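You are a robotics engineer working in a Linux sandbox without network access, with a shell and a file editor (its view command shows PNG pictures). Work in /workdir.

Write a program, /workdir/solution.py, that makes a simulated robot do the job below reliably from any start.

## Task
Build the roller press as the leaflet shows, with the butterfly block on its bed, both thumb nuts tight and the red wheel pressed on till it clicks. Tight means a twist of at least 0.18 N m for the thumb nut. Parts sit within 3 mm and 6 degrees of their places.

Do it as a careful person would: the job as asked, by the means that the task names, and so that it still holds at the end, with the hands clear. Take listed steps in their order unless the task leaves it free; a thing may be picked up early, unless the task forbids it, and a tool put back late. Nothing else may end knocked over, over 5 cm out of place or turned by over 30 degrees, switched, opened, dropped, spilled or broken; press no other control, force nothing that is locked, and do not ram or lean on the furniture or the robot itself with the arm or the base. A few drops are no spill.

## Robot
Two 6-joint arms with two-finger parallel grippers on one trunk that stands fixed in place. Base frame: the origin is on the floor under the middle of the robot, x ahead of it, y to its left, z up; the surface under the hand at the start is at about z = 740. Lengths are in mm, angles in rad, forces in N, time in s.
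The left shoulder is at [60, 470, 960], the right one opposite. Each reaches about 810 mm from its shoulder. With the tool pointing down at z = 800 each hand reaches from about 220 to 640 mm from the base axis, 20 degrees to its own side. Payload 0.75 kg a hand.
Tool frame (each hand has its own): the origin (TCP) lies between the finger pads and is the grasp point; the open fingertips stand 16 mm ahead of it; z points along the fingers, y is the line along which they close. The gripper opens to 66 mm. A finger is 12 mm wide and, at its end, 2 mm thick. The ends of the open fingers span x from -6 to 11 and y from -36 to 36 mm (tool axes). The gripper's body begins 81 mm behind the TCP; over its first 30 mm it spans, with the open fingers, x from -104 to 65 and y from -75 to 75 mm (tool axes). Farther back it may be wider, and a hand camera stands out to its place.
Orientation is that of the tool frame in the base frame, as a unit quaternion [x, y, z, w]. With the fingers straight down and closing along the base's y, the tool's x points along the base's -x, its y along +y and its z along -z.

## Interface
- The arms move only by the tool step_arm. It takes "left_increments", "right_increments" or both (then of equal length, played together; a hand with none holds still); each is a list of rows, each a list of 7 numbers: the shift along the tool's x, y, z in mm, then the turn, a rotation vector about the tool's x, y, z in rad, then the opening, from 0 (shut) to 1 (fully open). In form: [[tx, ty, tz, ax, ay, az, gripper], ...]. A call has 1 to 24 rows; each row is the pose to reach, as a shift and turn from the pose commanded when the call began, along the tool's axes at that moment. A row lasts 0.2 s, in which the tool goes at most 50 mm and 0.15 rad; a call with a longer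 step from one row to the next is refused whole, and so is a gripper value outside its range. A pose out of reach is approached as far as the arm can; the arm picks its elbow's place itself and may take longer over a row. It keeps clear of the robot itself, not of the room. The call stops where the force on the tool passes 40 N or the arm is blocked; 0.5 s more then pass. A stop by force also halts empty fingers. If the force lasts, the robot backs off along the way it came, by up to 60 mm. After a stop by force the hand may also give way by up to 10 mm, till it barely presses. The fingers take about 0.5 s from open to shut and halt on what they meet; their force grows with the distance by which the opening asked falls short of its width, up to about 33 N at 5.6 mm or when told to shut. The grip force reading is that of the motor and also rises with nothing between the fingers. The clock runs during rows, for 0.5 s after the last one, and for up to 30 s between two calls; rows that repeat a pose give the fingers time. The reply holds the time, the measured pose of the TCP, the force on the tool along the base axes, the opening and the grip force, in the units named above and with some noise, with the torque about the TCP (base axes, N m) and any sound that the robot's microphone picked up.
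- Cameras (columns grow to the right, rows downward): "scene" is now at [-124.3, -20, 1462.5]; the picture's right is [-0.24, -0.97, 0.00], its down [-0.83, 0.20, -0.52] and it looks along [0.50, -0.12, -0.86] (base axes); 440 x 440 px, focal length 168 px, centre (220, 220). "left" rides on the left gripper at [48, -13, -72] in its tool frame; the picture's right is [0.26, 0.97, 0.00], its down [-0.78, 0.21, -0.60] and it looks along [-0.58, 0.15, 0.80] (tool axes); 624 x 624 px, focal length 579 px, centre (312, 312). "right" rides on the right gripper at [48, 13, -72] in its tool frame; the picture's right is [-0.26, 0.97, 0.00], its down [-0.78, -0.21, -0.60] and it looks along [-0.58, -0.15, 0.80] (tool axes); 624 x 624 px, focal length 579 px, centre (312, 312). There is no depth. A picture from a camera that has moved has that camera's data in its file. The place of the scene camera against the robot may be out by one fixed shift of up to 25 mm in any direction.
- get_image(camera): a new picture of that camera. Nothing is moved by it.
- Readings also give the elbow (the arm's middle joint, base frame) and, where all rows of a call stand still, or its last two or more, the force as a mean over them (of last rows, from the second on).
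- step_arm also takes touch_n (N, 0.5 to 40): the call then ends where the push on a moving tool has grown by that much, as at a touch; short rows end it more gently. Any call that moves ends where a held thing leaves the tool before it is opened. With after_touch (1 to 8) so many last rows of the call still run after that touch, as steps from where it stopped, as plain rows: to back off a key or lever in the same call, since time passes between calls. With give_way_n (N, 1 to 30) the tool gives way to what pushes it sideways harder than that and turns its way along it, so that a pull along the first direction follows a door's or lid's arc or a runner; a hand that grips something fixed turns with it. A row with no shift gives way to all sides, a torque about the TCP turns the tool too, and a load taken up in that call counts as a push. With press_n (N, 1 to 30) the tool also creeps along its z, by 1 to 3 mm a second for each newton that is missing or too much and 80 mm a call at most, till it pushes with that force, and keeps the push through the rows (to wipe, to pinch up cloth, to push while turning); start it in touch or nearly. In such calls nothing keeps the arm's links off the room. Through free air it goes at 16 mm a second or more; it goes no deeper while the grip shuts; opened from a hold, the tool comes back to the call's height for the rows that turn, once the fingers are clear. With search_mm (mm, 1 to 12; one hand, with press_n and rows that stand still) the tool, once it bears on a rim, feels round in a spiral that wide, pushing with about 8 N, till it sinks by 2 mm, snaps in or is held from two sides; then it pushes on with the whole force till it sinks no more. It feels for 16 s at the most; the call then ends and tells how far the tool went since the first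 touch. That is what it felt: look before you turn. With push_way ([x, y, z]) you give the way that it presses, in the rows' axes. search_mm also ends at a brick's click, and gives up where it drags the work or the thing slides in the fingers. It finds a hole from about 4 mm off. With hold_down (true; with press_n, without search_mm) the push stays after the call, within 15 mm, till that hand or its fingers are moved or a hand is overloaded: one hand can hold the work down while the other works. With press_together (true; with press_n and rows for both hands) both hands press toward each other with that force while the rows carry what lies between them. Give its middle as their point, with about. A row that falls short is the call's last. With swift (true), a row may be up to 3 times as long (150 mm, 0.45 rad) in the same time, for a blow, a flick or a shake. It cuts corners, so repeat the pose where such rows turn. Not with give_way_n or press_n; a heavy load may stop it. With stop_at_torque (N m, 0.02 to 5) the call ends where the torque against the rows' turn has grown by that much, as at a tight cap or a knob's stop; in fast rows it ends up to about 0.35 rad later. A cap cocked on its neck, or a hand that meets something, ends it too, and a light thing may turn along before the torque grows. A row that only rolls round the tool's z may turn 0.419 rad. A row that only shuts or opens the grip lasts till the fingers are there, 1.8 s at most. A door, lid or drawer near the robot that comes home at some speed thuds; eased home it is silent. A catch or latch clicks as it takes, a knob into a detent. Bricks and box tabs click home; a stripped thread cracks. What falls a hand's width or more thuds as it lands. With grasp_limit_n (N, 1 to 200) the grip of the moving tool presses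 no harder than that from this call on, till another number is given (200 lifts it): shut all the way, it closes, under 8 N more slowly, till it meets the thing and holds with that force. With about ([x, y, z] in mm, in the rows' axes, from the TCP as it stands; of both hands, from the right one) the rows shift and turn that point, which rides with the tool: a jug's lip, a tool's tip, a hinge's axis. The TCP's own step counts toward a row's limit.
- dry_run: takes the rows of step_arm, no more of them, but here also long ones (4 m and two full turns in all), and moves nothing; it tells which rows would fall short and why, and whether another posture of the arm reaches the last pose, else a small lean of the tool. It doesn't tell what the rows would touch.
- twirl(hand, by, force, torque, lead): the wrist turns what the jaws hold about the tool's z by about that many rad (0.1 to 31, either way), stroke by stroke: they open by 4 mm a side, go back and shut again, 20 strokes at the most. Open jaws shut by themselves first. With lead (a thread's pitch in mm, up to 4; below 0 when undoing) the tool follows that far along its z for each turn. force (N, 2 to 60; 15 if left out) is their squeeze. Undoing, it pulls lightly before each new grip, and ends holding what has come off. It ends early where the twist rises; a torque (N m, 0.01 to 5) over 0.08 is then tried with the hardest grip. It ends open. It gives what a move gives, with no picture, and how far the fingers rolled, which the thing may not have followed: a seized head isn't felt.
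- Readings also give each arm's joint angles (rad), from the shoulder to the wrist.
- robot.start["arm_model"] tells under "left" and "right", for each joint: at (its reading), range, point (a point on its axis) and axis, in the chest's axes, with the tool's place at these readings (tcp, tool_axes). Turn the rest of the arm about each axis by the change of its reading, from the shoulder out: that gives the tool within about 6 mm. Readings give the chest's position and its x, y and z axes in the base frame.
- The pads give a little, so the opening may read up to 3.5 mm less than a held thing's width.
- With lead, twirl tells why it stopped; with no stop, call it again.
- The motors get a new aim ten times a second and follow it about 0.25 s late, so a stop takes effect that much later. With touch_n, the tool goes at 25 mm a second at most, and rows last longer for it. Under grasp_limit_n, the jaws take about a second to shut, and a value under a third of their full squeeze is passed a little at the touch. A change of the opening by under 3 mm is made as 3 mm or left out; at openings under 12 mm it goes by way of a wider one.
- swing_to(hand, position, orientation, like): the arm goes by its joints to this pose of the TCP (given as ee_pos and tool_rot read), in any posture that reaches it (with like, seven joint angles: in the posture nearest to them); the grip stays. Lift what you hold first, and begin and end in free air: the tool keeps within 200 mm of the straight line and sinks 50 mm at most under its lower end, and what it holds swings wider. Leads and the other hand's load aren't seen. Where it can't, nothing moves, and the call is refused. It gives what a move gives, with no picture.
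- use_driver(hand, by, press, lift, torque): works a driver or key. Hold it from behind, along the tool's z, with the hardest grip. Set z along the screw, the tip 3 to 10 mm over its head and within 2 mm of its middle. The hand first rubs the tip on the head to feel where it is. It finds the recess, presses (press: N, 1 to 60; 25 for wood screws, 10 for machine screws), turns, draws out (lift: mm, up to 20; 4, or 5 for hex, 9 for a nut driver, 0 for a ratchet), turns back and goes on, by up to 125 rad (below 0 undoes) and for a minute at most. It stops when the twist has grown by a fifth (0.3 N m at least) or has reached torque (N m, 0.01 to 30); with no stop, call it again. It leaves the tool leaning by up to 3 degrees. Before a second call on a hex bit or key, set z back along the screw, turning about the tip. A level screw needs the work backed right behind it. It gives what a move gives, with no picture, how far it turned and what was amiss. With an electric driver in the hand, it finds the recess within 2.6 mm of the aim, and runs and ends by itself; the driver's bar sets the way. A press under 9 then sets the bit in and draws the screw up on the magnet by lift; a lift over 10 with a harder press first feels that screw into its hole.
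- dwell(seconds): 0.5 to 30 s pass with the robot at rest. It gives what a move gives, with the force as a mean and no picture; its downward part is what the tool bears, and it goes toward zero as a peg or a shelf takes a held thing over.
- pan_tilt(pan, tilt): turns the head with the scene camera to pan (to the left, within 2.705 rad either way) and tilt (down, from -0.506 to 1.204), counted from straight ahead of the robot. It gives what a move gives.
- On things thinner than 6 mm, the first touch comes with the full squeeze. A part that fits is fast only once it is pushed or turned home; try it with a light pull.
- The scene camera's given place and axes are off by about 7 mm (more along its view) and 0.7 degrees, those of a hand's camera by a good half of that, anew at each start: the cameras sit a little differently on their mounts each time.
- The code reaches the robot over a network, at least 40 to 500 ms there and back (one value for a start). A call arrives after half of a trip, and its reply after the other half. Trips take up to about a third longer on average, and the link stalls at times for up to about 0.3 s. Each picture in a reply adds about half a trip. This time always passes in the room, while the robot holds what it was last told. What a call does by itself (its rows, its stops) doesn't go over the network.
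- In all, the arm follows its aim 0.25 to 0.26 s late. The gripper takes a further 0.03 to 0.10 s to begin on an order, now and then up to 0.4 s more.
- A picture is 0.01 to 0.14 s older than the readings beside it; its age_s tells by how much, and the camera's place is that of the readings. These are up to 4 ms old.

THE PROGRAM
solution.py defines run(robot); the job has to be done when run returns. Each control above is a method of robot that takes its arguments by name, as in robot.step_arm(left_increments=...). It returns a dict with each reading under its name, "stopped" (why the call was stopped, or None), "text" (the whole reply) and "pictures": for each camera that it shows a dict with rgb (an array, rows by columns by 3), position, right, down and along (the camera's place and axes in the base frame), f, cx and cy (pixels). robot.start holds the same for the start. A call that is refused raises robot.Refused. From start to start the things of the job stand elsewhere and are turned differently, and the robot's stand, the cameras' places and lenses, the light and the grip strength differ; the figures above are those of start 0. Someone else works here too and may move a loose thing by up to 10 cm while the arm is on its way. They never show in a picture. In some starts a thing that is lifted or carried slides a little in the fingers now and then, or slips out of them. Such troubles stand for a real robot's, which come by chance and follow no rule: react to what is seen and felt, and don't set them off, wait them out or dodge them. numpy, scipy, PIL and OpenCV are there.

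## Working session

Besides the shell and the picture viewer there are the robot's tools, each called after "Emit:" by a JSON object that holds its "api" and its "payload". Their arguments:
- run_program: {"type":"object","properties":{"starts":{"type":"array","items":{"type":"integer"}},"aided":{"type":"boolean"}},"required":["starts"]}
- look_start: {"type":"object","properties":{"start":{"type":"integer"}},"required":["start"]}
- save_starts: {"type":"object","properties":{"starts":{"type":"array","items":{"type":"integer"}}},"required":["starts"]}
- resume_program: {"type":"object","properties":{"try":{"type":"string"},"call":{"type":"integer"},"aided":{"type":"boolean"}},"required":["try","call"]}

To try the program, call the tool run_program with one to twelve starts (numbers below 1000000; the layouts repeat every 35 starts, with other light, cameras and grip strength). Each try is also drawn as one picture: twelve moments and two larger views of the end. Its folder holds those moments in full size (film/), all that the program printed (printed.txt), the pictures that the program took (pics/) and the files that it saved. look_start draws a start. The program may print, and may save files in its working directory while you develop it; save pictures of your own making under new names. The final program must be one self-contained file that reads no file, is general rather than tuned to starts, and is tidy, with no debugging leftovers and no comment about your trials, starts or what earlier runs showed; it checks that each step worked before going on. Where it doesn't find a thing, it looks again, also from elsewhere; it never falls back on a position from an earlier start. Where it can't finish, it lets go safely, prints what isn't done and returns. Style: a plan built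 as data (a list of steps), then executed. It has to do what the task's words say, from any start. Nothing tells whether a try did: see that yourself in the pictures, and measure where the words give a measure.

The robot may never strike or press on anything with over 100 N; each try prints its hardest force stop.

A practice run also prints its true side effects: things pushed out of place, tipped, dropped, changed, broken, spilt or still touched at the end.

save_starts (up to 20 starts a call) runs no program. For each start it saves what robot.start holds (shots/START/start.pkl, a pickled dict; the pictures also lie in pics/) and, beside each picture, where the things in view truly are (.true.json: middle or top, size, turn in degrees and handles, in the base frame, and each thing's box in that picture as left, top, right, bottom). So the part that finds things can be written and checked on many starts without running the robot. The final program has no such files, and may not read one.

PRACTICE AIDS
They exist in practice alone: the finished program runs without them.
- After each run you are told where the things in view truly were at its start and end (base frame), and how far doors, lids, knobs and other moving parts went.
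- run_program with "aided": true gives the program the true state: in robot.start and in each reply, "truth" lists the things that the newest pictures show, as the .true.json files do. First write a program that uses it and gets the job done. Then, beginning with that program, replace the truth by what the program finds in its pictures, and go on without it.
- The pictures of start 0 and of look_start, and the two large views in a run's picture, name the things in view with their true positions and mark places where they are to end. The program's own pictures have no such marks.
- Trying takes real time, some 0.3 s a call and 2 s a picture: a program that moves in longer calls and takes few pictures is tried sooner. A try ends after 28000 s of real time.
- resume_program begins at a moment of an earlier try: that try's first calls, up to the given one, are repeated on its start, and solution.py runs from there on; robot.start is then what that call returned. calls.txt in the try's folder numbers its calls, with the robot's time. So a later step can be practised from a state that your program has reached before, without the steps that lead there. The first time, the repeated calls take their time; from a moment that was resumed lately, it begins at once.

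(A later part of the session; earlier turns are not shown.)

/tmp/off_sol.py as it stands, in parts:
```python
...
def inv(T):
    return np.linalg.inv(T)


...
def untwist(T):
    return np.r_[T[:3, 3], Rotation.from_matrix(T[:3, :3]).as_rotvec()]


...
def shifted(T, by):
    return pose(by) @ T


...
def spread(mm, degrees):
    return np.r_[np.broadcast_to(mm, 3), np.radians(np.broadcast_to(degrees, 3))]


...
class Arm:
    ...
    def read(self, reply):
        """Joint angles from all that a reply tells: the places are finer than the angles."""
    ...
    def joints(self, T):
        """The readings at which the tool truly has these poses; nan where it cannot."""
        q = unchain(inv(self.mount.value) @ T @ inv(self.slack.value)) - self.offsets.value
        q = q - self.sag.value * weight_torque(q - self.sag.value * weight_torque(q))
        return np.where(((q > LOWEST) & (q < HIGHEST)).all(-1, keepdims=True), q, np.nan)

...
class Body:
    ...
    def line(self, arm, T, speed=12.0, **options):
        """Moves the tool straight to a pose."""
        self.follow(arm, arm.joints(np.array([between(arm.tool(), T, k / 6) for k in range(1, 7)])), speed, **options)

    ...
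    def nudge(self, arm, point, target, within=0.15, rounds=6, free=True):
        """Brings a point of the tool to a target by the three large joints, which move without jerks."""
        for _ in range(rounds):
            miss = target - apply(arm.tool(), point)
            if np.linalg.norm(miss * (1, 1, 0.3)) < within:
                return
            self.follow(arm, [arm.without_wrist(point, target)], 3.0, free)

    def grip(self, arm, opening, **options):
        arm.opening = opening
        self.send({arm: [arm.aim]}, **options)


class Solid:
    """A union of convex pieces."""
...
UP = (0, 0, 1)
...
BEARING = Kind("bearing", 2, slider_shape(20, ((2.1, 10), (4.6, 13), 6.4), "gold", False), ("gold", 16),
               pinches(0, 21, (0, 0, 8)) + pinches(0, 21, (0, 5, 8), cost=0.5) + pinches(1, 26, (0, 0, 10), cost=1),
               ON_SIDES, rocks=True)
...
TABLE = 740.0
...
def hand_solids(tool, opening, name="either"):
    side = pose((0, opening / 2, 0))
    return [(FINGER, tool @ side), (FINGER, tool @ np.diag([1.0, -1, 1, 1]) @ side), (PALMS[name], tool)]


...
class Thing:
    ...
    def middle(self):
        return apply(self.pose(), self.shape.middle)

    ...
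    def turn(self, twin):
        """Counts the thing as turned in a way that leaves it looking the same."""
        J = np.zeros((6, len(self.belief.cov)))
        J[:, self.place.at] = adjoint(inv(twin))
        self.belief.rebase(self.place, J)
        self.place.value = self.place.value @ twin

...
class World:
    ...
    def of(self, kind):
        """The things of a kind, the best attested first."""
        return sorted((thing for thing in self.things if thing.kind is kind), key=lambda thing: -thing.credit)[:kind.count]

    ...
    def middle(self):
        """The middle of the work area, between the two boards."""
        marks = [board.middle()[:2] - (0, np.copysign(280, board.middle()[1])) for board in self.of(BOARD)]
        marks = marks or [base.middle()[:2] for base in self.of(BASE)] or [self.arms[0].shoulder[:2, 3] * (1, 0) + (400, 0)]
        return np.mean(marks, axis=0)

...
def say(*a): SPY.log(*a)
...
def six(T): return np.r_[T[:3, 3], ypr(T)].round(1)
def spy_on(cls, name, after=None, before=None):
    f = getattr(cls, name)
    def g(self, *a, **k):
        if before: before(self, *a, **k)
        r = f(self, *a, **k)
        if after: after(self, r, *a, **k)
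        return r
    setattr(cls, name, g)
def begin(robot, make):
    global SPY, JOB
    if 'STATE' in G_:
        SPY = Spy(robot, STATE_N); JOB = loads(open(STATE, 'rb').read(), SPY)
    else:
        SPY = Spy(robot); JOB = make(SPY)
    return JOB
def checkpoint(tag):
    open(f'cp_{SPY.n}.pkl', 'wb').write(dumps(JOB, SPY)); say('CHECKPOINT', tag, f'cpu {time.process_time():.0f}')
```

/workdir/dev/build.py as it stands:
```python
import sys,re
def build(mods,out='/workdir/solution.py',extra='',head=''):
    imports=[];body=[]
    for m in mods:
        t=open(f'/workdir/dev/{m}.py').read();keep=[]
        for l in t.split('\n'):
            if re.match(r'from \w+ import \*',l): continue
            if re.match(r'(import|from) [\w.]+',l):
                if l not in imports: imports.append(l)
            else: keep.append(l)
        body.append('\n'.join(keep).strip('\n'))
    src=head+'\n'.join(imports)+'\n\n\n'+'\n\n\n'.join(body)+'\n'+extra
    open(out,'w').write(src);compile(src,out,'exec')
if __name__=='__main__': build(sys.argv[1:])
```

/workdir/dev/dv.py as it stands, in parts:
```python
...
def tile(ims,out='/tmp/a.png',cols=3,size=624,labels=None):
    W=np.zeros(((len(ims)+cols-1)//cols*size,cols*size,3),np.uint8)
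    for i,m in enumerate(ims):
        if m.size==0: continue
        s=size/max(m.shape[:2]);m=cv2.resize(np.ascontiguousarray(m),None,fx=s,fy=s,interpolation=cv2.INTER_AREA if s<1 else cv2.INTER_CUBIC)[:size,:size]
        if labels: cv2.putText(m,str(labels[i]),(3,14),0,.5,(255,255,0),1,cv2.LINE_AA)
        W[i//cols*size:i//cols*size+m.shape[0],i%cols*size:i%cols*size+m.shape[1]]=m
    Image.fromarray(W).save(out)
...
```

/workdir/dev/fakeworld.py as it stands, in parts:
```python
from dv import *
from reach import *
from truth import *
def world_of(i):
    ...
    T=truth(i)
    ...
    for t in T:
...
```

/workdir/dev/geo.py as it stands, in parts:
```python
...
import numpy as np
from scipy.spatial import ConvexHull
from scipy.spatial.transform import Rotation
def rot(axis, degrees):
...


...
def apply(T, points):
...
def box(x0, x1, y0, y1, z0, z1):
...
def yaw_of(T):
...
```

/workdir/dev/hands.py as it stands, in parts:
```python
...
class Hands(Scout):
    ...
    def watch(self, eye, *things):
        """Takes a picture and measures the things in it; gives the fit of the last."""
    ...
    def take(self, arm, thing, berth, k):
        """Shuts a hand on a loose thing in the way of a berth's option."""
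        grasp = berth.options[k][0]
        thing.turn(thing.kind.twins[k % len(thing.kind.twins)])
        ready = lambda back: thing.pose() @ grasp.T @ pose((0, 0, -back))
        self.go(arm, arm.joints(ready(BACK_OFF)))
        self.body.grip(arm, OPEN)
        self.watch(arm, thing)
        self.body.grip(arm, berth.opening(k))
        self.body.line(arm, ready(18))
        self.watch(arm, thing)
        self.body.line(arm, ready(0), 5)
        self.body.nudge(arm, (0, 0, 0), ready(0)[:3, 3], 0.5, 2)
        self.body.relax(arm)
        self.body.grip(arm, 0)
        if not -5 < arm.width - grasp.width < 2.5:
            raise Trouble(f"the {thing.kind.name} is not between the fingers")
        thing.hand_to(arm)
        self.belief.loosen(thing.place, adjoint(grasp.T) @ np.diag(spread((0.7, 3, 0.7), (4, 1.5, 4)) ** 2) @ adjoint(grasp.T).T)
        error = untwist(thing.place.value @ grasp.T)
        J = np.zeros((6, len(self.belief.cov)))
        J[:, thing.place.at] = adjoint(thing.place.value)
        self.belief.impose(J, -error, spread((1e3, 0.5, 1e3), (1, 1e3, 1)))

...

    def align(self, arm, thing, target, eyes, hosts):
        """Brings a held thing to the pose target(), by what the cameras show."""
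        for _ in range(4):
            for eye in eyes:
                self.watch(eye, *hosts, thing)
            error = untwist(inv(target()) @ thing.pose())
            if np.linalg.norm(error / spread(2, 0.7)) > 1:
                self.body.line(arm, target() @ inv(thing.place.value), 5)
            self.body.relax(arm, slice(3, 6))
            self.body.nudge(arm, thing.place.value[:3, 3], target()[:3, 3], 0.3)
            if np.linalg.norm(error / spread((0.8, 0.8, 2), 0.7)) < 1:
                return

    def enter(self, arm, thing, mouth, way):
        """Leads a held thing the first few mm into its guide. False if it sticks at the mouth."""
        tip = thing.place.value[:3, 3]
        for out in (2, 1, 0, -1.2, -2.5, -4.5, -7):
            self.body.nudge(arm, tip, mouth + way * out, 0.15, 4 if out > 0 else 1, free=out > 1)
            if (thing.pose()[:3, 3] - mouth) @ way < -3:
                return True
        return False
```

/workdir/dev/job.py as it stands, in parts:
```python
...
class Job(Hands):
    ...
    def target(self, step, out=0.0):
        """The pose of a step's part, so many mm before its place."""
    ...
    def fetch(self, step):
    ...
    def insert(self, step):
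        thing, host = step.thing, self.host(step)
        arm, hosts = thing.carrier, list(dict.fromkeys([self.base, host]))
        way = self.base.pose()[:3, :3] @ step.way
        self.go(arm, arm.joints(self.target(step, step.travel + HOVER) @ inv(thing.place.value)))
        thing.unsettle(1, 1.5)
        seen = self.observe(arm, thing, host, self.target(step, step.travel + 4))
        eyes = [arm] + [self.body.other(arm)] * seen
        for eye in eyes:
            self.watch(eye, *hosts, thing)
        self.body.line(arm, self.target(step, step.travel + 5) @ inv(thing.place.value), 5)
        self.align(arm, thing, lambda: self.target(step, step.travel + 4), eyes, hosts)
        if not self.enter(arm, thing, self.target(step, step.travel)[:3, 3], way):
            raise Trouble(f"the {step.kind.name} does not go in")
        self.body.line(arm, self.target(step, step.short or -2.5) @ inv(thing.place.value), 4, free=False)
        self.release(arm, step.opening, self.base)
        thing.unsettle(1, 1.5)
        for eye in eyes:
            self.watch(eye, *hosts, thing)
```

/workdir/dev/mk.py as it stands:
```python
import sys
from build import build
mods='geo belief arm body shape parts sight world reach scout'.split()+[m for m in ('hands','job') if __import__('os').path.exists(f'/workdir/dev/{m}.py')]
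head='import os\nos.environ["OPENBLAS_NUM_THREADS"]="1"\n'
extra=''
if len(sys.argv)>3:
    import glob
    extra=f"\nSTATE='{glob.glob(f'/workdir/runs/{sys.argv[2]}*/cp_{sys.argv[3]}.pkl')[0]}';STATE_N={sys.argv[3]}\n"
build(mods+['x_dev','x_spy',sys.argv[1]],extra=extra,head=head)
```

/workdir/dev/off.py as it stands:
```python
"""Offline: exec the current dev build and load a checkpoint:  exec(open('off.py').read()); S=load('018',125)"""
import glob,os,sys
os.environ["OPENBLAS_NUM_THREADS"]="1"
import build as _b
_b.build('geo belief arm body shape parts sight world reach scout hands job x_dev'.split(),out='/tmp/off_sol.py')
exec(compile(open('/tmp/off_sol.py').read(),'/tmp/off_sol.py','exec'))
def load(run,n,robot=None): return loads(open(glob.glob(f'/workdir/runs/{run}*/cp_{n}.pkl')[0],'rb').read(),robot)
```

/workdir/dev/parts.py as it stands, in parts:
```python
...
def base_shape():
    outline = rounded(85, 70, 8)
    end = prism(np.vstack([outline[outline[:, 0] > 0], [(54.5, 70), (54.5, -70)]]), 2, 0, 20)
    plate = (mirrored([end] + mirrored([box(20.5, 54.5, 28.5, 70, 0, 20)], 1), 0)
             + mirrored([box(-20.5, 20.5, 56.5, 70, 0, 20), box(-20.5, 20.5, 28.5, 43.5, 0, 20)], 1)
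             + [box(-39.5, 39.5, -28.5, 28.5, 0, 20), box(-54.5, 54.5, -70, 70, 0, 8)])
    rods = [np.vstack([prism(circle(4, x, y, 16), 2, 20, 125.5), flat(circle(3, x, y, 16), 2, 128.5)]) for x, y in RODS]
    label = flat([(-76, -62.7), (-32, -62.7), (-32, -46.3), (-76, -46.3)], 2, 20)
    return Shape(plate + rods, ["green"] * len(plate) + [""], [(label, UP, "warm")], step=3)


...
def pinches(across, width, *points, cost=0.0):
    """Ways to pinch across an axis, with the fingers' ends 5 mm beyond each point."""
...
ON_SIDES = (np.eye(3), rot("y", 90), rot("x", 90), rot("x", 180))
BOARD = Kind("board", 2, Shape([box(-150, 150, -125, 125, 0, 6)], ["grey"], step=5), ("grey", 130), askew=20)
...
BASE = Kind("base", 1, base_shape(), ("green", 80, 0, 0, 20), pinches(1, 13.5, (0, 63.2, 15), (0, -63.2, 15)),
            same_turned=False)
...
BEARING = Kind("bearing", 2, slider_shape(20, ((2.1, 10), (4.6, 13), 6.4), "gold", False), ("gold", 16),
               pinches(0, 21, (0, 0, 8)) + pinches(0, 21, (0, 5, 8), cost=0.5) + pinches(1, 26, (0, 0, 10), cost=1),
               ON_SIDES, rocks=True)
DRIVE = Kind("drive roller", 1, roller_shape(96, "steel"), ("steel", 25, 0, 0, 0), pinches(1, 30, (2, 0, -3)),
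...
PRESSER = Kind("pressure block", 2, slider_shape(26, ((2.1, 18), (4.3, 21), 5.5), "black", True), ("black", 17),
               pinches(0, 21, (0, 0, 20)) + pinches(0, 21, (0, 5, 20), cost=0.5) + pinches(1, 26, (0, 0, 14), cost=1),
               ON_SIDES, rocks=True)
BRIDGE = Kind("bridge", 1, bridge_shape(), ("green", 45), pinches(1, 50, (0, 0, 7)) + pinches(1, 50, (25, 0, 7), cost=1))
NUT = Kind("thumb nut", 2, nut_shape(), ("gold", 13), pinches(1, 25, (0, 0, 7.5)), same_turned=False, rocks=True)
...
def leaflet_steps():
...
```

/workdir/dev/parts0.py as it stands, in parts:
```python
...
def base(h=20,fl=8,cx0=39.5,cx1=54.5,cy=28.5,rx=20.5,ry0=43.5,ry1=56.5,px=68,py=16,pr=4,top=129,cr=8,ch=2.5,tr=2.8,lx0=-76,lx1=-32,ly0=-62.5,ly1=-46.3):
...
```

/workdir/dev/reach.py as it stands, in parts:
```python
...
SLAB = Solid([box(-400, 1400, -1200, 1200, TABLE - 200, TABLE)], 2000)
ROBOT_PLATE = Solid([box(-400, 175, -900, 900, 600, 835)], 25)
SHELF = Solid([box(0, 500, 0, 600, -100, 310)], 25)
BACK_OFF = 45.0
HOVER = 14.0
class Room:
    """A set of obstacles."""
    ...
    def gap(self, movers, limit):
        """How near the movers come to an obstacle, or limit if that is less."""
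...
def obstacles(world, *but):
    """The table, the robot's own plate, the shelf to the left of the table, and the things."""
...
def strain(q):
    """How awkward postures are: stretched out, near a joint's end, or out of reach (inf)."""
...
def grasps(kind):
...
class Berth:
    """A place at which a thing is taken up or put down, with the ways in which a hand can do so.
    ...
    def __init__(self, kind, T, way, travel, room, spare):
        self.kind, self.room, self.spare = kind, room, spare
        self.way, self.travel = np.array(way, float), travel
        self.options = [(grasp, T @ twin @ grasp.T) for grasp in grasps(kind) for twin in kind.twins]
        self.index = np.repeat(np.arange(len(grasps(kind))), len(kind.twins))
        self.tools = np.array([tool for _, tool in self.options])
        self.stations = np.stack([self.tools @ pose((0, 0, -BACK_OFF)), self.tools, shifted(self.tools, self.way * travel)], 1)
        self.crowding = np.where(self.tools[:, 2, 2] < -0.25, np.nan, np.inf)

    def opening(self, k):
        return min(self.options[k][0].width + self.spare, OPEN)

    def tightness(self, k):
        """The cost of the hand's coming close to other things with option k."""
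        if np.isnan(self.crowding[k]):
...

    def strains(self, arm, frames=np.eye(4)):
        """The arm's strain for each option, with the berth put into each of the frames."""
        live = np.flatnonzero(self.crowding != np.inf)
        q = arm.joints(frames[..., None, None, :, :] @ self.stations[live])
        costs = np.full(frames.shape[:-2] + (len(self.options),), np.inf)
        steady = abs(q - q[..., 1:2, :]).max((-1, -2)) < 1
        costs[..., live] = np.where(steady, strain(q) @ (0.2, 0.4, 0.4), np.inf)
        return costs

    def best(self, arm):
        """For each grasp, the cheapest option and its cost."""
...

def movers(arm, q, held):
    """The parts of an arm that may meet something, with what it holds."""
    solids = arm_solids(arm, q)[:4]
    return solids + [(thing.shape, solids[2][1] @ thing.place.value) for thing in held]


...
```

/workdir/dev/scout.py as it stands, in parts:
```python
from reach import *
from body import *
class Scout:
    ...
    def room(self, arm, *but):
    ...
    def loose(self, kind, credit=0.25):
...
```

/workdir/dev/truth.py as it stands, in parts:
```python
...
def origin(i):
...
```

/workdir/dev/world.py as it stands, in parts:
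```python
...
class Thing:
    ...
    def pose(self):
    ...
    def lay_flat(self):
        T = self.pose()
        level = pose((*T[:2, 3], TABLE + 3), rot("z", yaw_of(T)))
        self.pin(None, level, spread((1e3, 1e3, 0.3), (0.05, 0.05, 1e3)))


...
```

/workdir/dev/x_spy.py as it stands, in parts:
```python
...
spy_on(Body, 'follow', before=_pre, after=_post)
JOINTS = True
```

View /tmp/a.png

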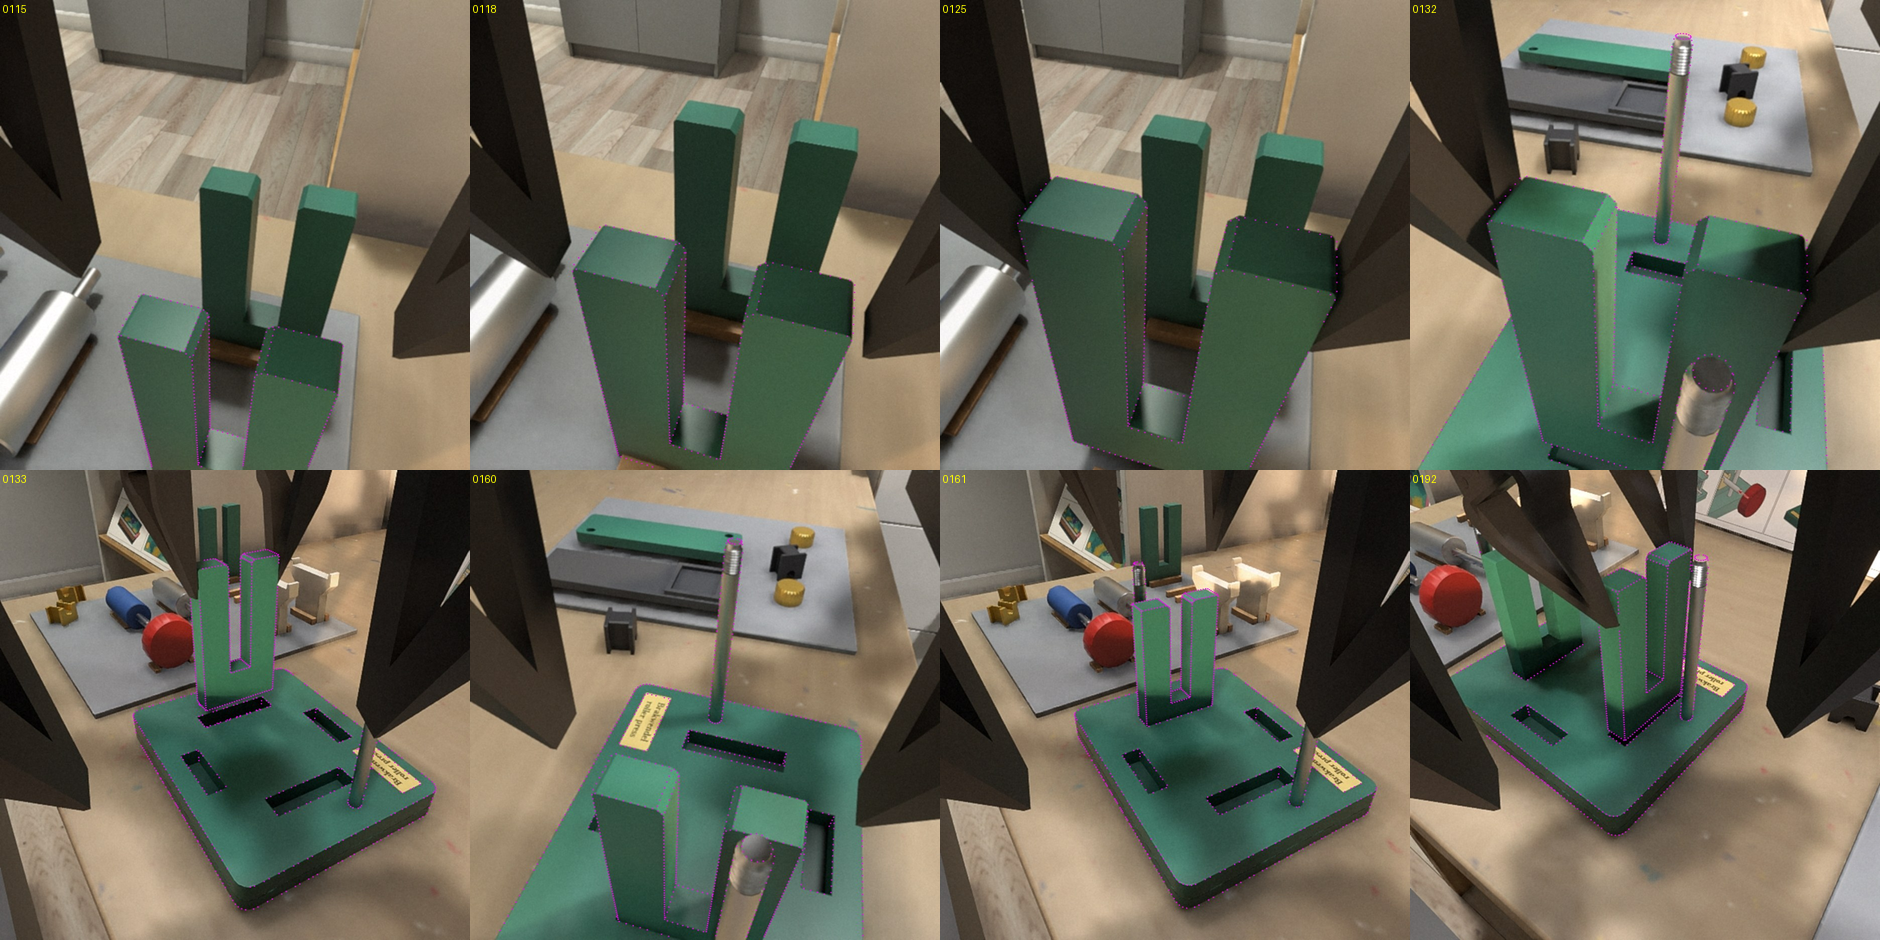

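```bash
cd /workdir/dev
sed -i 's/TABLE + 3), rot/TABLE + 2), rot/' world.py; sed -i 's/2, 20, 125.5), flat(circle(3, x, y, 16), 2, 128.5)/2, 20, 125), flat(circle(3, x, y, 16), 2, 128)/' parts.py
python3 - <<'E'
s=open('hands.py').read()
a=s.index('    def align(self')
s=s[:a]+'''    def align(self, arm, thing, target, eyes, hosts):
        """Brings a held thing to the pose target(), by what the cameras show."""
        for _ in range(4):
            for eye in eyes:
                self.watch(eye, *hosts, thing)
            error = untwist(inv(target()) @ thing.pose())
            if np.linalg.norm(error / spread((2, 2, 3), 0.8)) > 1:
                self.body.line(arm, target() @ inv(thing.place.value), 5)
            else:
                return self.body.nudge(arm, thing.place.value[:3, 3], target()[:3, 3], 0.45, 4)

    def enter(self, arm, thing, mouth, way):
        """Leads a held thing the first few mm into its guide. False if it sticks at the mouth."""
        tip = thing.place.value[:3, 3]
        for out in (0.5, -3.5, -7, -10):
            self.body.nudge(arm, tip, mouth + way * out, 0.15, 1, free=False)
            if (thing.pose()[:3, 3] - mouth) @ way < -3:
                return True
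        return False
'''
open('hands.py','w').write(s)
s=open('job.py').read()
s=s.replace("self.target(step, step.travel + 5) @","self.target(step, step.travel + 4) @").replace("lambda: self.target(step, step.travel + 4)","lambda: self.target(step, step.travel + 3)")
open('job.py','w').write(s)
s=open('x_spy.py').read().replace('JOINTS = True','JOINTS = False')
s+='''
def _sent(b, r, aims, **k):
    with open('motors.txt', 'a') as f:
        for a in aims: print(SPY.n, int(a.name == 'left'), *a.q, *a.aim, *a.way, *b.reply[a.name + '_ft_force'], *b.reply[a.name + '_torque'], a.width, file=f)
spy_on(Body, 'send', after=_sent)
'''
open('x_spy.py','w').write(s)
E
cat > x_try.py <<'E'
def run(robot):
    S = begin(robot, Job)
    try:
        for st in S.steps[FROM:TO]:
            if st.thing is None: S.fetch(st); checkpoint('fetched')
            S.insert(st); checkpoint('inserted')
    except Exception: say(traceback.format_exc()); print(traceback.format_exc()[-300:])
FROM, TO = 2, 13
E
python3 mk.py x_try 019 214
```

```text
(no output)
```

Emit:
{"api": "resume_program", "payload": {"try": "019_start1", "call": 214}}

```text
start 1: the program ran to its end; ended at 374 s after 0 calls; force stops 0; side effects: none; picture: runs/020_start1/film.png
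truly, at the start (base frame, mm): press base middle [412.0, -84.0, 805.0], turned 110.0 degrees; slotted cheek middle [502.0, 270.0, 796.0], turned -90.0 degrees; brass bearing middle [281.0, 256.0, 756.0], turned -54.0 degrees; pressure block middle [435.0, -220.0, 753.0], turned -168.0 degrees; bed rest middle [527.0, 110.0, 777.0], turned -90.0 degrees; slotted cheek middle [502.0, 205.0, 796.0], turned -90.0 degrees; brass bearing middle [307.0, 314.0, 754.0], turned -137.0 degrees; pressure block middle [316.0, -364.0, 759.0], turned -62.0 degrees; bed rest middle [472.0, 110.0, 777.0], turned -90.0 degrees; drive roller middle [407.0, 202.0, 761.0], turned 180.0 degrees; top roller middle [347.0, 220.0, 761.0], turned -179.0 degrees; press bed middle [447.0, -295.0, 759.0], turned -90.0 degrees; butterfly printing block middle [709.0, -435.0, 747.0], turned 161.0 degrees; press bridge middle [447.0, -382.0, 758.0], turned 0.0 degrees; thumb nut middle [311.0, -316.0, 753.0], turned -121.0 degrees; thumb nut middle [303.0, -443.0, 753.0], turned -87.0 degrees
truly, at the end (base frame, mm): press base middle [336.0, -69.0, 805.0], turned 87.0 degrees; slotted cheek middle [333.0, -116.0, 800.0], turned 86.0 degrees; brass bearing middle [281.0, 256.0, 756.0], turned -54.0 degrees; pressure block middle [435.0, -220.0, 753.0], turned -168.0 degrees; bed rest middle [527.0, 110.0, 777.0], turned -90.0 degrees; slotted cheek middle [339.0, -22.0, 800.0], turned 86.0 degrees; brass bearing middle [307.0, 314.0, 754.0], turned -137.0 degrees; pressure block middle [316.0, -364.0, 759.0], turned -62.0 degrees; bed rest middle [472.0, 110.0, 777.0], turned -90.0 degrees; drive roller middle [407.0, 202.0, 761.0], turned 179.0 degrees; top roller middle [347.0, 220.0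, 761.0], turned -180.0 degrees; press bed middle [447.0, -295.0, 759.0], turned -90.0 degrees; butterfly printing block middle [709.0, -435.0, 747.0], turned 161.0 degrees; press bridge middle [447.0, -382.0, 758.0], turned 0.0 degrees; thumb nut middle [311.0, -316.0, 753.0], turned -121.0 degrees; thumb nut middle [303.0, -443.0, 753.0], turned -87.0 degrees
ent call last):
  File "solution.py", line 1772, in run
    if st.thing is None: S.fetch(st); checkpoint('fetched')
                         ~~~~~~~^^^^
  File "solution.py", line 1643, in fetch
    raise Trouble(f"no way to grip the {step.kind.name}")
<run_path>.Trouble: no way to grip the bearing
```

```bash
cd /workdir && sed 's/array//g; s/  */ /g' runs/020*/log.txt | cut -c1-180 | head -120
```

```text
[214 0] Traceback (most recent call last):
 File "solution.py", line 1772, in run
 if st.thing is None: S.fetch(st); checkpoint('fetched')
 ~~~~~~~^^^^
 File "solution.py", line 1643, in fetch
 raise Trouble(f"no way to grip the {step.kind.name}")
<run_path>.Trouble: no way to grip the bearing
```

```bash
cd /workdir/dev && cat > /tmp/t.py <<'E'
exec(open('off.py').read())
S=load('019',214);step=S.steps[2]
place = Berth(step.kind, S.target(step, step.short), S.base.pose()[:3, :3] @ step.way, step.travel + HOVER - step.short, Room(obstacles(S.world)), 7)
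print(six(S.target(step,0)))
G=grasps(BEARING)
for arm in S.body.arms:
    ks,c=place.best(arm);print(arm.name,[(g.width,round(g.T[1,3]),g.lean,int(k%2),round(x,1)) for g,k,x in zip(G,ks,c) if x<np.inf])
    for t in S.loose(BEARING):
        pick = Berth(step.kind, t.pose(), UP, 22, Room(obstacles(S.world, t)), 14);ks,c=pick.best(arm);print(six(t.pose()),(c<np.inf).sum())
for k,(g,T) in enumerate(place.options):
    if abs(g.lean)<=50 and k%2==0 and g.cost<2.5:
        sweep = [(T @ pose((0, 0, -back)), place.opening(k)) for back in np.linspace(0, BACK_OFF, 4)]+[(shifted(T, place.way * up), g.width) for up in np.arange(place.travel, 0, -15)]
        print(g.width,g.lean,T[:3,2].round(1),np.array([place.room.gap(hand_solids(A,o),9) for A,o in sweep]).round(0))
E
python3 - < /tmp/t.py
```

```text
[341.1 -21.8 776.9  -0.   -0.   86.6]
left []
[307.  312.1 745.3 -10.8  10.2  43.6] 53
[282.2 257.  745.8   2.3  -0.3 -53.3] 25
right [(21, -1, -30, 0, np.float64(3.7)), (21, 1, -20, 0, np.float64(2.0)), (21, 1, -30, 1, np.float64(3.7)), (21, -1, -20, 1, np.float64(2.0)), (21, 4, -30, 0, np.float64(4.2)), (21, 12, 20, 1, np.float64(2.1)), (21, 4, -20, 1, np.float64(1.0)), (21, -4, 30, 0, np.float64(5.5))]
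[307.  312.1 745.3 -10.8  10.2  43.6] 0
[282.2 257.  745.8   2.3  -0.3 -53.3] 0
21 -50 [-0.8  0.  -0.6] [6. 6. 7. 6. 9. 7. 3. 3. 3. 3.]
21 -40 [-0.6  0.  -0.8] [5. 6. 6. 6. 9. 7. 3. 3. 3. 3.]
21 -30 [-0.5  0.  -0.9] [6. 7. 6. 7. 8. 6. 3. 3. 3. 3.]
21 -20 [-0.3  0.  -0.9] [2. 7. 7. 7. 7. 5. 3. 3. 3. 2.]
21 -10 [-0.2  0.  -1. ] [0. 0. 0. 6. 7. 4. 1. 0. 0. 0.]
21 0 [ 0.  0. -1.] [0. 0. 0. 0. 7. 1. 0. 0. 0. 0.]
21 10 [ 0.2 -0.  -1. ] [0. 0. 0. 0. 6. 0. 0. 0. 0. 0.]
21 20 [ 0.3 -0.  -0.9] [0. 0. 0. 0. 6. 0. 0. 0. 0. 0.]
21 30 [ 0.5 -0.  -0.9] [0. 0. 0. 0. 5. 0. 0. 0. 0. 0.]
21 40 [ 0.6 -0.  -0.8] [0. 0. 0. 3. 4. 0. 0. 0. 0. 0.]
21 50 [ 0.8 -0.  -0.6] [0. 0. 0. 0. 3. 0. 0. 0. 0. 0.]
21 -50 [ 0.8 -0.  -0.6] [0. 0. 0. 7. 4. 0. 0. 0. 0. 0.]
21 -40 [ 0.6 -0.  -0.8] [0. 0. 0. 3. 5. 0. 0. 0. 0. 0.]
21 -30 [ 0.5 -0.  -0.9] [0. 0. 0. 0. 7. 0. 0. 0. 0. 0.]
21 -20 [ 0.3 -0.  -0.9] [0. 0. 0. 0. 7. 0. 0. 0. 0. 0.]
21 -10 [ 0.2 -0.  -1. ] [0. 0. 0. 0. 7. 2. 0. 0. 0. 0.]
21 0 [ 0.  0. -1.] [0. 0. 0. 0. 7. 4. 1. 0. 0. 0.]
21 10 [-0.2  0.  -1. ] [0. 0. 6. 6. 7. 4. 3. 3. 0. 0.]
21 20 [-0.3  0.  -0.9] [1. 6. 7. 7. 7. 6. 3. 3. 3. 3.]
21 30 [-0.5  0.  -0.9] [5. 6. 6. 7. 8. 6. 3. 3. 3. 3.]
21 40 [-0.6  0.  -0.8] [5. 6. 6. 6. 9. 6. 3. 3. 3. 3.]
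21 50 [-0.8  0.  -0.6] [5. 6. 6. 7. 9. 5. 3. 3. 3. 3.]
21 -40 [-0.6  0.  -0.8] [2. 6. 6. 7. 7. 4. 3. 3. 3. 3.]
21 -30 [-0.5  0.  -0.9] [2. 6. 7. 6. 7. 3. 3. 3. 3. 3.]
21 -20 [-0.3  0.  -0.9] [0. 2. 7. 7. 6. 2. 0. 0. 0. 0.]
21 -10 [-0.2  0.  -1. ] [0. 0. 0. 1. 5. 0. 0. 0. 0. 0.]
21 0 [ 0.  0. -1.] [0. 0. 0. 0. 5. 0. 0. 0. 0. 0.]
21 10 [ 0.2 -0.  -1. ] [0. 0. 0. 0. 4. 0. 0. 0. 0. 0.]
21 20 [ 0.3 -0.  -0.9] [0. 0. 0. 0. 4. 0. 0. 0. 0. 0.]
21 30 [ 0.5 -0.  -0.9] [0. 0. 0. 2. 4. 0. 0. 0. 0. 0.]
21 40 [ 0.6 -0.  -0.8] [0. 0. 0. 6. 3. 0. 0. 0. 0. 0.]
21 -40 [ 0.6 -0.  -0.8] [0. 0. 0. 6. 4. 0. 0. 0. 0. 0.]
21 -30 [ 0.5 -0.  -0.9] [0. 0. 0. 2. 4. 0. 0. 0. 0. 0.]
21 -20 [ 0.3 -0.  -0.9] [0. 0. 0. 0. 5. 0. 0. 0. 0. 0.]
21 -10 [ 0.2 -0.  -1. ] [0. 0. 0. 0. 5. 0. 0. 0. 0. 0.]
21 0 [ 0.  0. -1.] [0. 0. 0. 0. 5. 0. 0. 0. 0. 0.]
21 10 [-0.2  0.  -1. ] [0. 0. 1. 6. 5. 2. 0. 0. 0. 0.]
21 20 [-0.3  0.  -0.9] [0. 6. 6. 7. 6. 3. 3. 3. 3. 3.]
21 30 [-0.5  0.  -0.9] [2. 7. 6. 6. 7. 4. 3. 3. 3. 3.]
21 40 [-0.6  0.  -0.8] [2. 7. 6. 7. 7. 4. 3. 3. 3. 3.]
26 -40 [ 0.   0.6 -0.8] [0. 0. 0. 0. 9. 3. 0. 0. 0. 0.]
26 -30 [ 0.   0.5 -0.9] [0. 0. 0. 0. 9. 3. 0. 0. 0. 0.]
26 -20 [ 0.   0.3 -0.9] [0. 0. 0. 2. 9. 3. 0. 0. 0. 0.]
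26 -10 [ 0.   0.2 -1. ] [0. 0. 0. 0. 9. 3. 0. 0. 0. 0.]
26 0 [ 0.  0. -1.] [0. 0. 0. 0. 9. 4. 0. 0. 0. 0.]
26 10 [-0.  -0.2 -1. ] [0. 0. 0. 0. 9. 4. 0. 0. 0. 0.]
26 20 [-0.  -0.3 -0.9] [0. 0. 0. 0. 9. 2. 0. 0. 0. 0.]
26 30 [-0.  -0.5 -0.9] [0. 0. 0. 0. 8. 0. 0. 0. 0. 0.]
26 40 [-0.  -0.6 -0.8] [0. 0. 0. 0. 8. 0. 0. 0. 0. 0.]
26 -40 [-0.  -0.6 -0.8] [0. 0. 0. 0. 9. 0. 0. 0. 0. 0.]
26 -30 [-0.  -0.5 -0.9] [0. 0. 0. 0. 9. 2. 0. 0. 0. 0.]
26 -20 [-0.  -0.3 -0.9] [0. 0. 0. 0. 9. 3. 0. 0. 0. 0.]
26 -10 [-0.  -0.2 -1. ] [0. 0. 0. 0. 9. 4. 0. 0. 0. 0.]
26 0 [ 0.  0. -1.] [0. 0. 0. 0. 9. 4. 0. 0. 0. 0.]
26 10 [ 0.   0.2 -1. ] [0. 0. 0. 0. 9. 4. 0. 0. 0. 0.]
26 20 [ 0.   0.3 -0.9] [0. 0. 0. 2. 9. 3. 0. 0. 0. 0.]
26 30 [ 0.   0.5 -0.9] [0. 0. 1. 8. 9. 3. 0. 0. 0. 0.]
26 40 [ 0.   0.6 -0.8] [0. 0. 0. 0. 9. 3. 0. 0. 0. 0.]
```

```bash
cd /workdir/dev && python3 - <<'E'
s=open('parts.py').read()
s=s.replace(" + pinches(0, 21, (0, 5, 8), cost=0.5) + pinches(1, 26, (0, 0, 10), cost=1),\n               ON_SIDES"," + pinches(0, 21, (0, 5, 8), cost=0.5), ON_SIDES")
s=s.replace(" + pinches(0, 21, (0, 5, 20), cost=0.5) + pinches(1, 26, (0, 0, 14), cost=1),\n               ON_SIDES"," + pinches(0, 21, (0, 5, 20), cost=0.5), ON_SIDES")
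open('parts.py','w').write(s)
s=open('reach.py').read()
s=s.replace("ROBOT_PLATE = Solid([box(-400, 175, -900, 900, 600, 835)], 25)","ROBOT_PLATE = Solid([box(-400, 188, -900, 900, 600, 850)], 25)")
a=s.index('    def strains(self');b=s.index('def movers(')
s=s[:a]+'''    def strains(self, arm, frames=np.eye(4), wanted=True):
        """The arm's strain for each option that is wanted, with the berth put into each of the frames."""
        live = np.flatnonzero((self.crowding != np.inf) & wanted)
        q = arm.joints(frames[..., None, None, :, :] @ self.stations[live])
        costs = np.full(frames.shape[:-2] + (len(self.options),), np.inf)
        steady = abs(q - q[..., 1:2, :]).max((-1, -2)) < 1
        costs[..., live] = np.where(steady, strain(q) @ (0.2, 0.4, 0.4), np.inf)
        return costs

    def best(self, arm):
        """For each grasp, the cheapest option and its cost."""
        if arm not in self.chosen:
            costs = self.strains(arm).reshape(-1, len(self.kind.twins))
            for g, row in enumerate(costs):
                least = np.inf
                for k in np.argsort(row):
                    row[k] = row[k] + self.tightness(g * len(row) + k) if row[k] < least - 0.3 else np.inf
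                    least = min(least, row[k])
            self.chosen[arm] = np.arange(len(costs)) * costs.shape[1] + costs.argmin(1), costs.min(1)
        return self.chosen[arm]

    def costs_with(self, other, arms, frames):
        """For each frame that this berth may be put into, the least cost of a carry between it and another berth."""
        costs = []
        for arm in arms:
            given = (other.best(arm)[1] + [grasp.cost for grasp in grasps(self.kind)])[self.index]
            own = [self.tightness(k) if cost < given.min() + 5 else np.inf for k, cost in enumerate(given)] + given
            costs.append((self.strains(arm, frames, own < np.inf) + own).min(1))
        return np.min(costs, axis=0)


class Carry:
    """The easiest way for one of the arms to take a thing from one berth to another in one grip."""

    def __init__(self, thing, pick, place, arms):
        self.thing, self.pick, self.place = thing, pick, place
        own = [grasp.cost for grasp in grasps(thing.kind)]
        costs = np.array([pick.best(arm)[1] + place.best(arm)[1] + own for arm in arms])
        a, g = np.unravel_index(costs.argmin(), costs.shape)
        self.cost, self.arm, self.grasp = costs[a, g], arms[a], grasps(thing.kind)[g]
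        self.taking, self.putting = pick.best(self.arm)[0][g], place.best(self.arm)[0][g]


'''+s[b:]
s=s.replace('''np.nan, np.inf)

    def opening(self, k):''','''np.nan, np.inf)
        self.chosen = {}

    def twin(self, k):
        return self.kind.twins[k % len(self.kind.twins)]

    def opening(self, k):''')
s=s.replace("self.kind, self.room, self.spare = kind, room, spare","self.kind, self.T, self.room, self.spare = kind, T, room, spare")
open('reach.py','w').write(s)
s=open('hands.py').read()
s=s.replace("thing.turn(thing.kind.twins[k % len(thing.kind.twins)])","thing.turn(berth.twin(k))")
open('hands.py','w').write(s)
E
cat > layout.py <<'E'
from reach import *

LIFT = 22.0
DETOUR = 9.0


def pick_berth(world, thing, *gone):
    return Berth(thing.kind, thing.pose(), UP, LIFT, Room(obstacles(world, thing, *gone)), 14)


def place_berth(step, frame, room):
    way = frame[:3, :3] @ step.way
    return Berth(step.kind, shifted(frame @ step.place, way * step.short), way, step.travel + HOVER - step.short, room, 7)


def choose_site(world, steps):
    """The pose for the base, near the table's front edge, from which the arms can build with the least trouble."""
    base, (x, y) = world.of(BASE)[0], world.middle()
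    here, gone = base.pose(), [base]
    ys, yaws = np.arange(-50, 81, 10) + y, np.arange(0, 360, 6)
    sites = np.array([pose((max(x - 118, 305), b, here[2, 3]), rot("z", yaw)) for b in ys for yaw in yaws])
    costs = abs((np.tile(yaws, len(ys)) - yaw_of(here) + 180) % 360 - 180) / 25
    built = [(BASE.shape, np.eye(4)), (SLAB, pose((0, 0, -here[2, 3])))]
    for step in steps:
        place = place_berth(step, np.eye(4), Room(built))
        built.append((step.kind.shape, step.place))
        for thing in sorted(set(world.of(step.kind)) - set(gone), key=lambda thing: thing.middle()[0])[:1]:
            costs += np.minimum(place.costs_with(pick_berth(world, thing, *gone), world.arms, sites), DETOUR + 4)
            gone.append(thing)
        reachable = np.min([(place.strains(arm, sites) + np.nan_to_num(place.crowding, nan=np.inf)).min(1) for arm in world.arms], 0)
        costs += np.minimum(np.maximum(reachable - 4, 0), 30)
    costs = uniform_filter(costs.reshape(len(ys), -1), 3, mode=("nearest", "wrap")).ravel()
    others = [thing for thing in world.real() if thing is not base]
    boards = Room([(thing.shape, thing.pose()) for thing in others])
    parts = Room([(thing.shape, thing.pose()) for thing in others if thing.kind is not BOARD])
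    for site in sites[np.argsort(costs)]:
        if boards.gap([(BASE.shape, site)], 8) >= 8 and parts.gap([(BASE.shape, site)], 25) >= 25:
            return site
    return here


def free_spots(world, thing):
    """Points between the arms at which a thing can stand clear of the others, on the table or on a board."""
    x, y = world.middle()
    radius = np.linalg.norm((thing.shape.corners - thing.shape.middle)[:, :2], axis=1).max()
    others = [other for other in world.real() if other is not thing and other.kind is not BOARD]
    spots = np.array([(a, b, TABLE) for a in np.arange(max(x - 175, 240), 560, 20) for b in np.arange(-260, 261, 20)])
    clear = spots[:, 0] - radius / 2 > x - 190
    for other in others:
        outline = ConvexHull(apply(other.pose(), other.shape.corners)[:, :2]).equations
        clear &= (spots[:, :2] @ outline[:, :2].T + outline[:, 2]).max(1) > radius + 16
    for board in world.of(BOARD):
        outside = (abs(apply(inv(board.pose()), spots)[:, :2]) - board.shape.high[:2]).max(1)
        clear &= abs(outside) > min(radius, 38) + 6
        spots[outside < 0, 2] += board.shape.high[2]
    return spots[clear]


def relay(world, thing, pick, place):
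    """The first of two carries that bring a thing to its place by way of a spot on the table, and their joint cost."""
    kind = thing.kind
    standing = pose(-kind.shape.middle * (1, 1, 0) - (0, 0, kind.shape.low[2]))
    spot = Berth(kind, standing, UP, LIFT, Room([(SLAB, pose((0, 0, -TABLE)))]), 14)
    yaws = range(0, 360 // (1 + kind.same_turned), 20) if kind is not NUT else [0]
    frames = np.array([pose(point, rot("z", yaw)) for point in free_spots(world, thing) for yaw in yaws])
    room, best = Room(obstacles(world, thing)), (np.inf, None)
    if len(frames):
        costs = spot.costs_with(pick, world.arms, frames) + spot.costs_with(place, world.arms, frames)
        for _ in range(12):
            k = costs.argmin()
            if costs[k] >= best[0] - 0.5:
                break
            real = Berth(kind, frames[k] @ standing, UP, LIFT, room, 14)
            first, second = Carry(thing, pick, real, world.arms), Carry(thing, real, place, world.arms)
            best = min(best, (first.cost + second.cost, first), key=lambda choice: choice[0])
            costs += 3 * (np.linalg.norm(frames[:, :3, 3] - frames[k, :3, 3], axis=1) < 30)
    return best
E
sed -i 's/^from scipy.spatial import ConvexHull/from scipy.ndimage import uniform_filter\nfrom scipy.spatial import ConvexHull/' geo.py
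sed -i 's/^from reach import \*/from layout import */' scout.py
sed -i "s/world reach scout/world reach layout scout/" mk.py off.py
sed -i "s/from reach import/from layout import/; s/for t in T:\n        k=kind/XX/" fakeworld.py
cat > /tmp/t.py <<'E'
from fakeworld import *
import sys
for i in [1,0,8,20,30,4,7,3]:
    t0=time.time();B,W=world_of(i);o=origin(i);steps=leaflet_steps();base=W.of(BASE)[0];base.place.value[2,3]=742
    site=choose_site(W,steps);t1=time.time();base.place.value=site;out=[]
    done=[]
    for s in steps:
        place=place_berth(s,site,Room(obstacles(W)))
        L=[t for t in W.of(s.kind) if t not in done]
        if not L: out.append('?');continue
        c=min((Carry(t,pick_berth(W,t),place,W.arms) for t in L),key=lambda c:c.cost);tag=f'{c.arm.name[0]}{c.cost:.0f}'
        if c.cost>DETOUR:
            r,first=relay(W,c.thing,c.pick,place);tag+=f'({r:.0f})'
        c.thing.place.value=site@s.place;done.append(c.thing);out.append(tag)
    print(i,o,site[:2,3].round(),round(yaw_of(site)),' '.join(out),f'{t1-t0:.0f}s {time.time()-t1:.0f}s',flush=True)
E
python3 - < /tmp/t.py
```

```text
1 [ 402 -100] [305. -50.] 84 l0 l0 l4 l7 l1 l0 l1 r3 r6 l0 r1 r1 r0 r3 r3 l3 41s 4s
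0 [ 502 -100] [384. -50.] 156 l0 l1 l3 linf(5) l0 linf(inf) l4 r3 r3 l0 r2 r1 r0 r2 r4 l0 45s 7s
8 [552 -50] [431. -60.] 180 l2 l7 l2 linf(inf) l0 linf(inf) l4 r4 r3 l2 r2 r2 r0 r3 ? l0 42s 5s
20 [ 402 -150] [305. -80.] 174 l0 l1 l3 linf(inf) l0 linf(1) l1 r3 r2 l1 r1 r1 r0 r3 r3 linf(inf) 40s 12s
30 [ 452 -150] [ 330. -118.] 0 l7 l2 linf(5) l5 l0 l2 linf(3) r3 r2 l2 r1 r7 r0 r3 r3 r0 43s 9s
4 [452 -50] [334.   0.] -84 l0 l0 l2 l7 l1 l0 l2 r3 r2 l0 r1 r3 r0 linf(inf) ? linf(1) 39s 10s
7 [452 -50] [331. -25.] 168 l0 l0 l3 r6 l0 l1 l1 r4 r3 l0 r2 r6 r0 r3 r3 linf(inf) 42s 7s
3 [402 -50] [305. -22.] 90 l0 l0 l3 linf(7) l2 l0 l1 r3 r3 l0 r2 r1 r0 r4 r3 l0 39s 5s
```

```bash
cd /workdir/dev && cat > /tmp/t.py <<'E'
from fakeworld import *
for i,site,si in [(0,(384,-50,156),5),(8,(431,-60,180),3),(8,(431,-60,180),5),(20,(305,-80,174),3),(20,(305,-80,174),15),(4,(334,0,-84),13),(7,(331,-25,168),15)]:
    B,W=world_of(i);steps=leaflet_steps();base=W.of(BASE)[0];site=pose((*site[:2],742),rot('z',site[2]));base.place.value=site
    done=[]
    for n,s in enumerate(steps[:si+1]):
        place=place_berth(s,site,Room(obstacles(W)))
        L=[t for t in W.of(s.kind) if t not in done]
        if not L: continue
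        if n==si:
            print(i,s.kind.name,[place.best(a)[1].min().round(1) for a in W.arms])
            for t in L:
                p=pick_berth(W,t);print('   ',t.middle().round(),round(yaw_of(t.pose())),[(p.best(a)[1].min().round(1),p.strains(a).min().round(1),Berth(t.kind,t.pose(),UP,22,Room([(SLAB,np.eye(4))]),14).best(a)[1].min().round(1)) for a in W.arms],len(free_spots(W,t)),[(g.width,g.lean) for g,c in zip(grasps(t.kind),p.best(W.arms[0])[1]) if c<np.inf][:8])
        c=min((Carry(t,pick_berth(W,t),place,W.arms) for t in L),key=lambda c:c.cost)
        c.thing.place.value=site@s.place;done.append(c.thing)
E
python3 - < /tmp/t.py | sed 's/np.float64//g'
```

```text
0 bed rest [(inf), (0.0)]
    [627. 110. 777.] -90 [((inf), (inf), (0.2)), ((inf), (inf), (inf))] 28 []
    [572. 110. 777.] -90 [((0.0), (0.0), (0.0)), ((inf), (inf), (inf))] 38 [(12, -70), (12, -60), (12, -50), (12, -40), (12, -30), (12, -20), (12, 20), (12, 30)]
8 bearing [(inf), (0.5)]
    [491. 203. 756.] 96 [((inf), (inf), (0.0)), ((inf), (inf), (inf))] 66 []
8 bed rest [(inf), (0.0)]
    [675. 190. 777.] -86 [((inf), (inf), (0.2)), ((inf), (inf), (inf))] 10 []
    [620. 186. 777.] -86 [((0.0), (0.0), (0.0)), ((inf), (inf), (inf))] 10 [(12, -60), (12, -50), (12, -40), (12, -30), (12, -20), (12, 20), (12, 30), (12, 40)]
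20 bearing [(inf), (0.5)]
    [420. 266. 753.] 102 [((inf), (inf), (0.0)), ((inf), (inf), (inf))] 159 []
20 wheel [(inf), (inf)]
    [342.  46. 771.] -90 [((0.0), (0.0), (0.0)), ((0.0), (0.0), (0.0))] 222 [(49, -60), (49, -50), (49, -40), (49, -30), (49, -20), (49, -10), (49, 0), (49, -10)]
4 thumb nut [(inf), (1.4)]
    [ 436. -453.  751.] -75 [((inf), (inf), (inf)), ((inf), (inf), (0.0))] 226 []
7 wheel [(inf), (inf)]
    [388. 156. 771.] -89 [((0.0), (0.0), (0.0)), ((inf), (inf), (0.8))] 180 [(49, -60), (49, -50), (49, -40), (49, -30), (49, -20), (49, -10), (49, 0), (49, 10)]
```

```bash
cd /workdir/dev && cat > plan_view.py <<'E'
from fakeworld import *
def top(W,x0,y0,span=330,size=620):
    im=np.full((size,size,3),230,np.uint8);s=size/span
    for t in sorted(W.things,key=lambda t:t.middle()[2]):
        for p in t.shape.pieces:
            P=apply(t.pose(),p);u=np.c_[(y0-P[:,1])*s+size/2,(x0-P[:,0])*s+size/2]
            cv2.polylines(im,[cv2.convexHull(u.astype(np.int32))],True,(0,0,0) if t.kind is BOARD else (200,30,30),1)
    return im
E
cat > /tmp/t.py <<'E'
from plan_view import *
tile([top(world_of(i)[1],x,y) for i,x,y in[(8,560,250),(20,400,200),(4,450,-380)]],size=620)
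E
python3 - < /tmp/t.py
```

```text
(no output)
```

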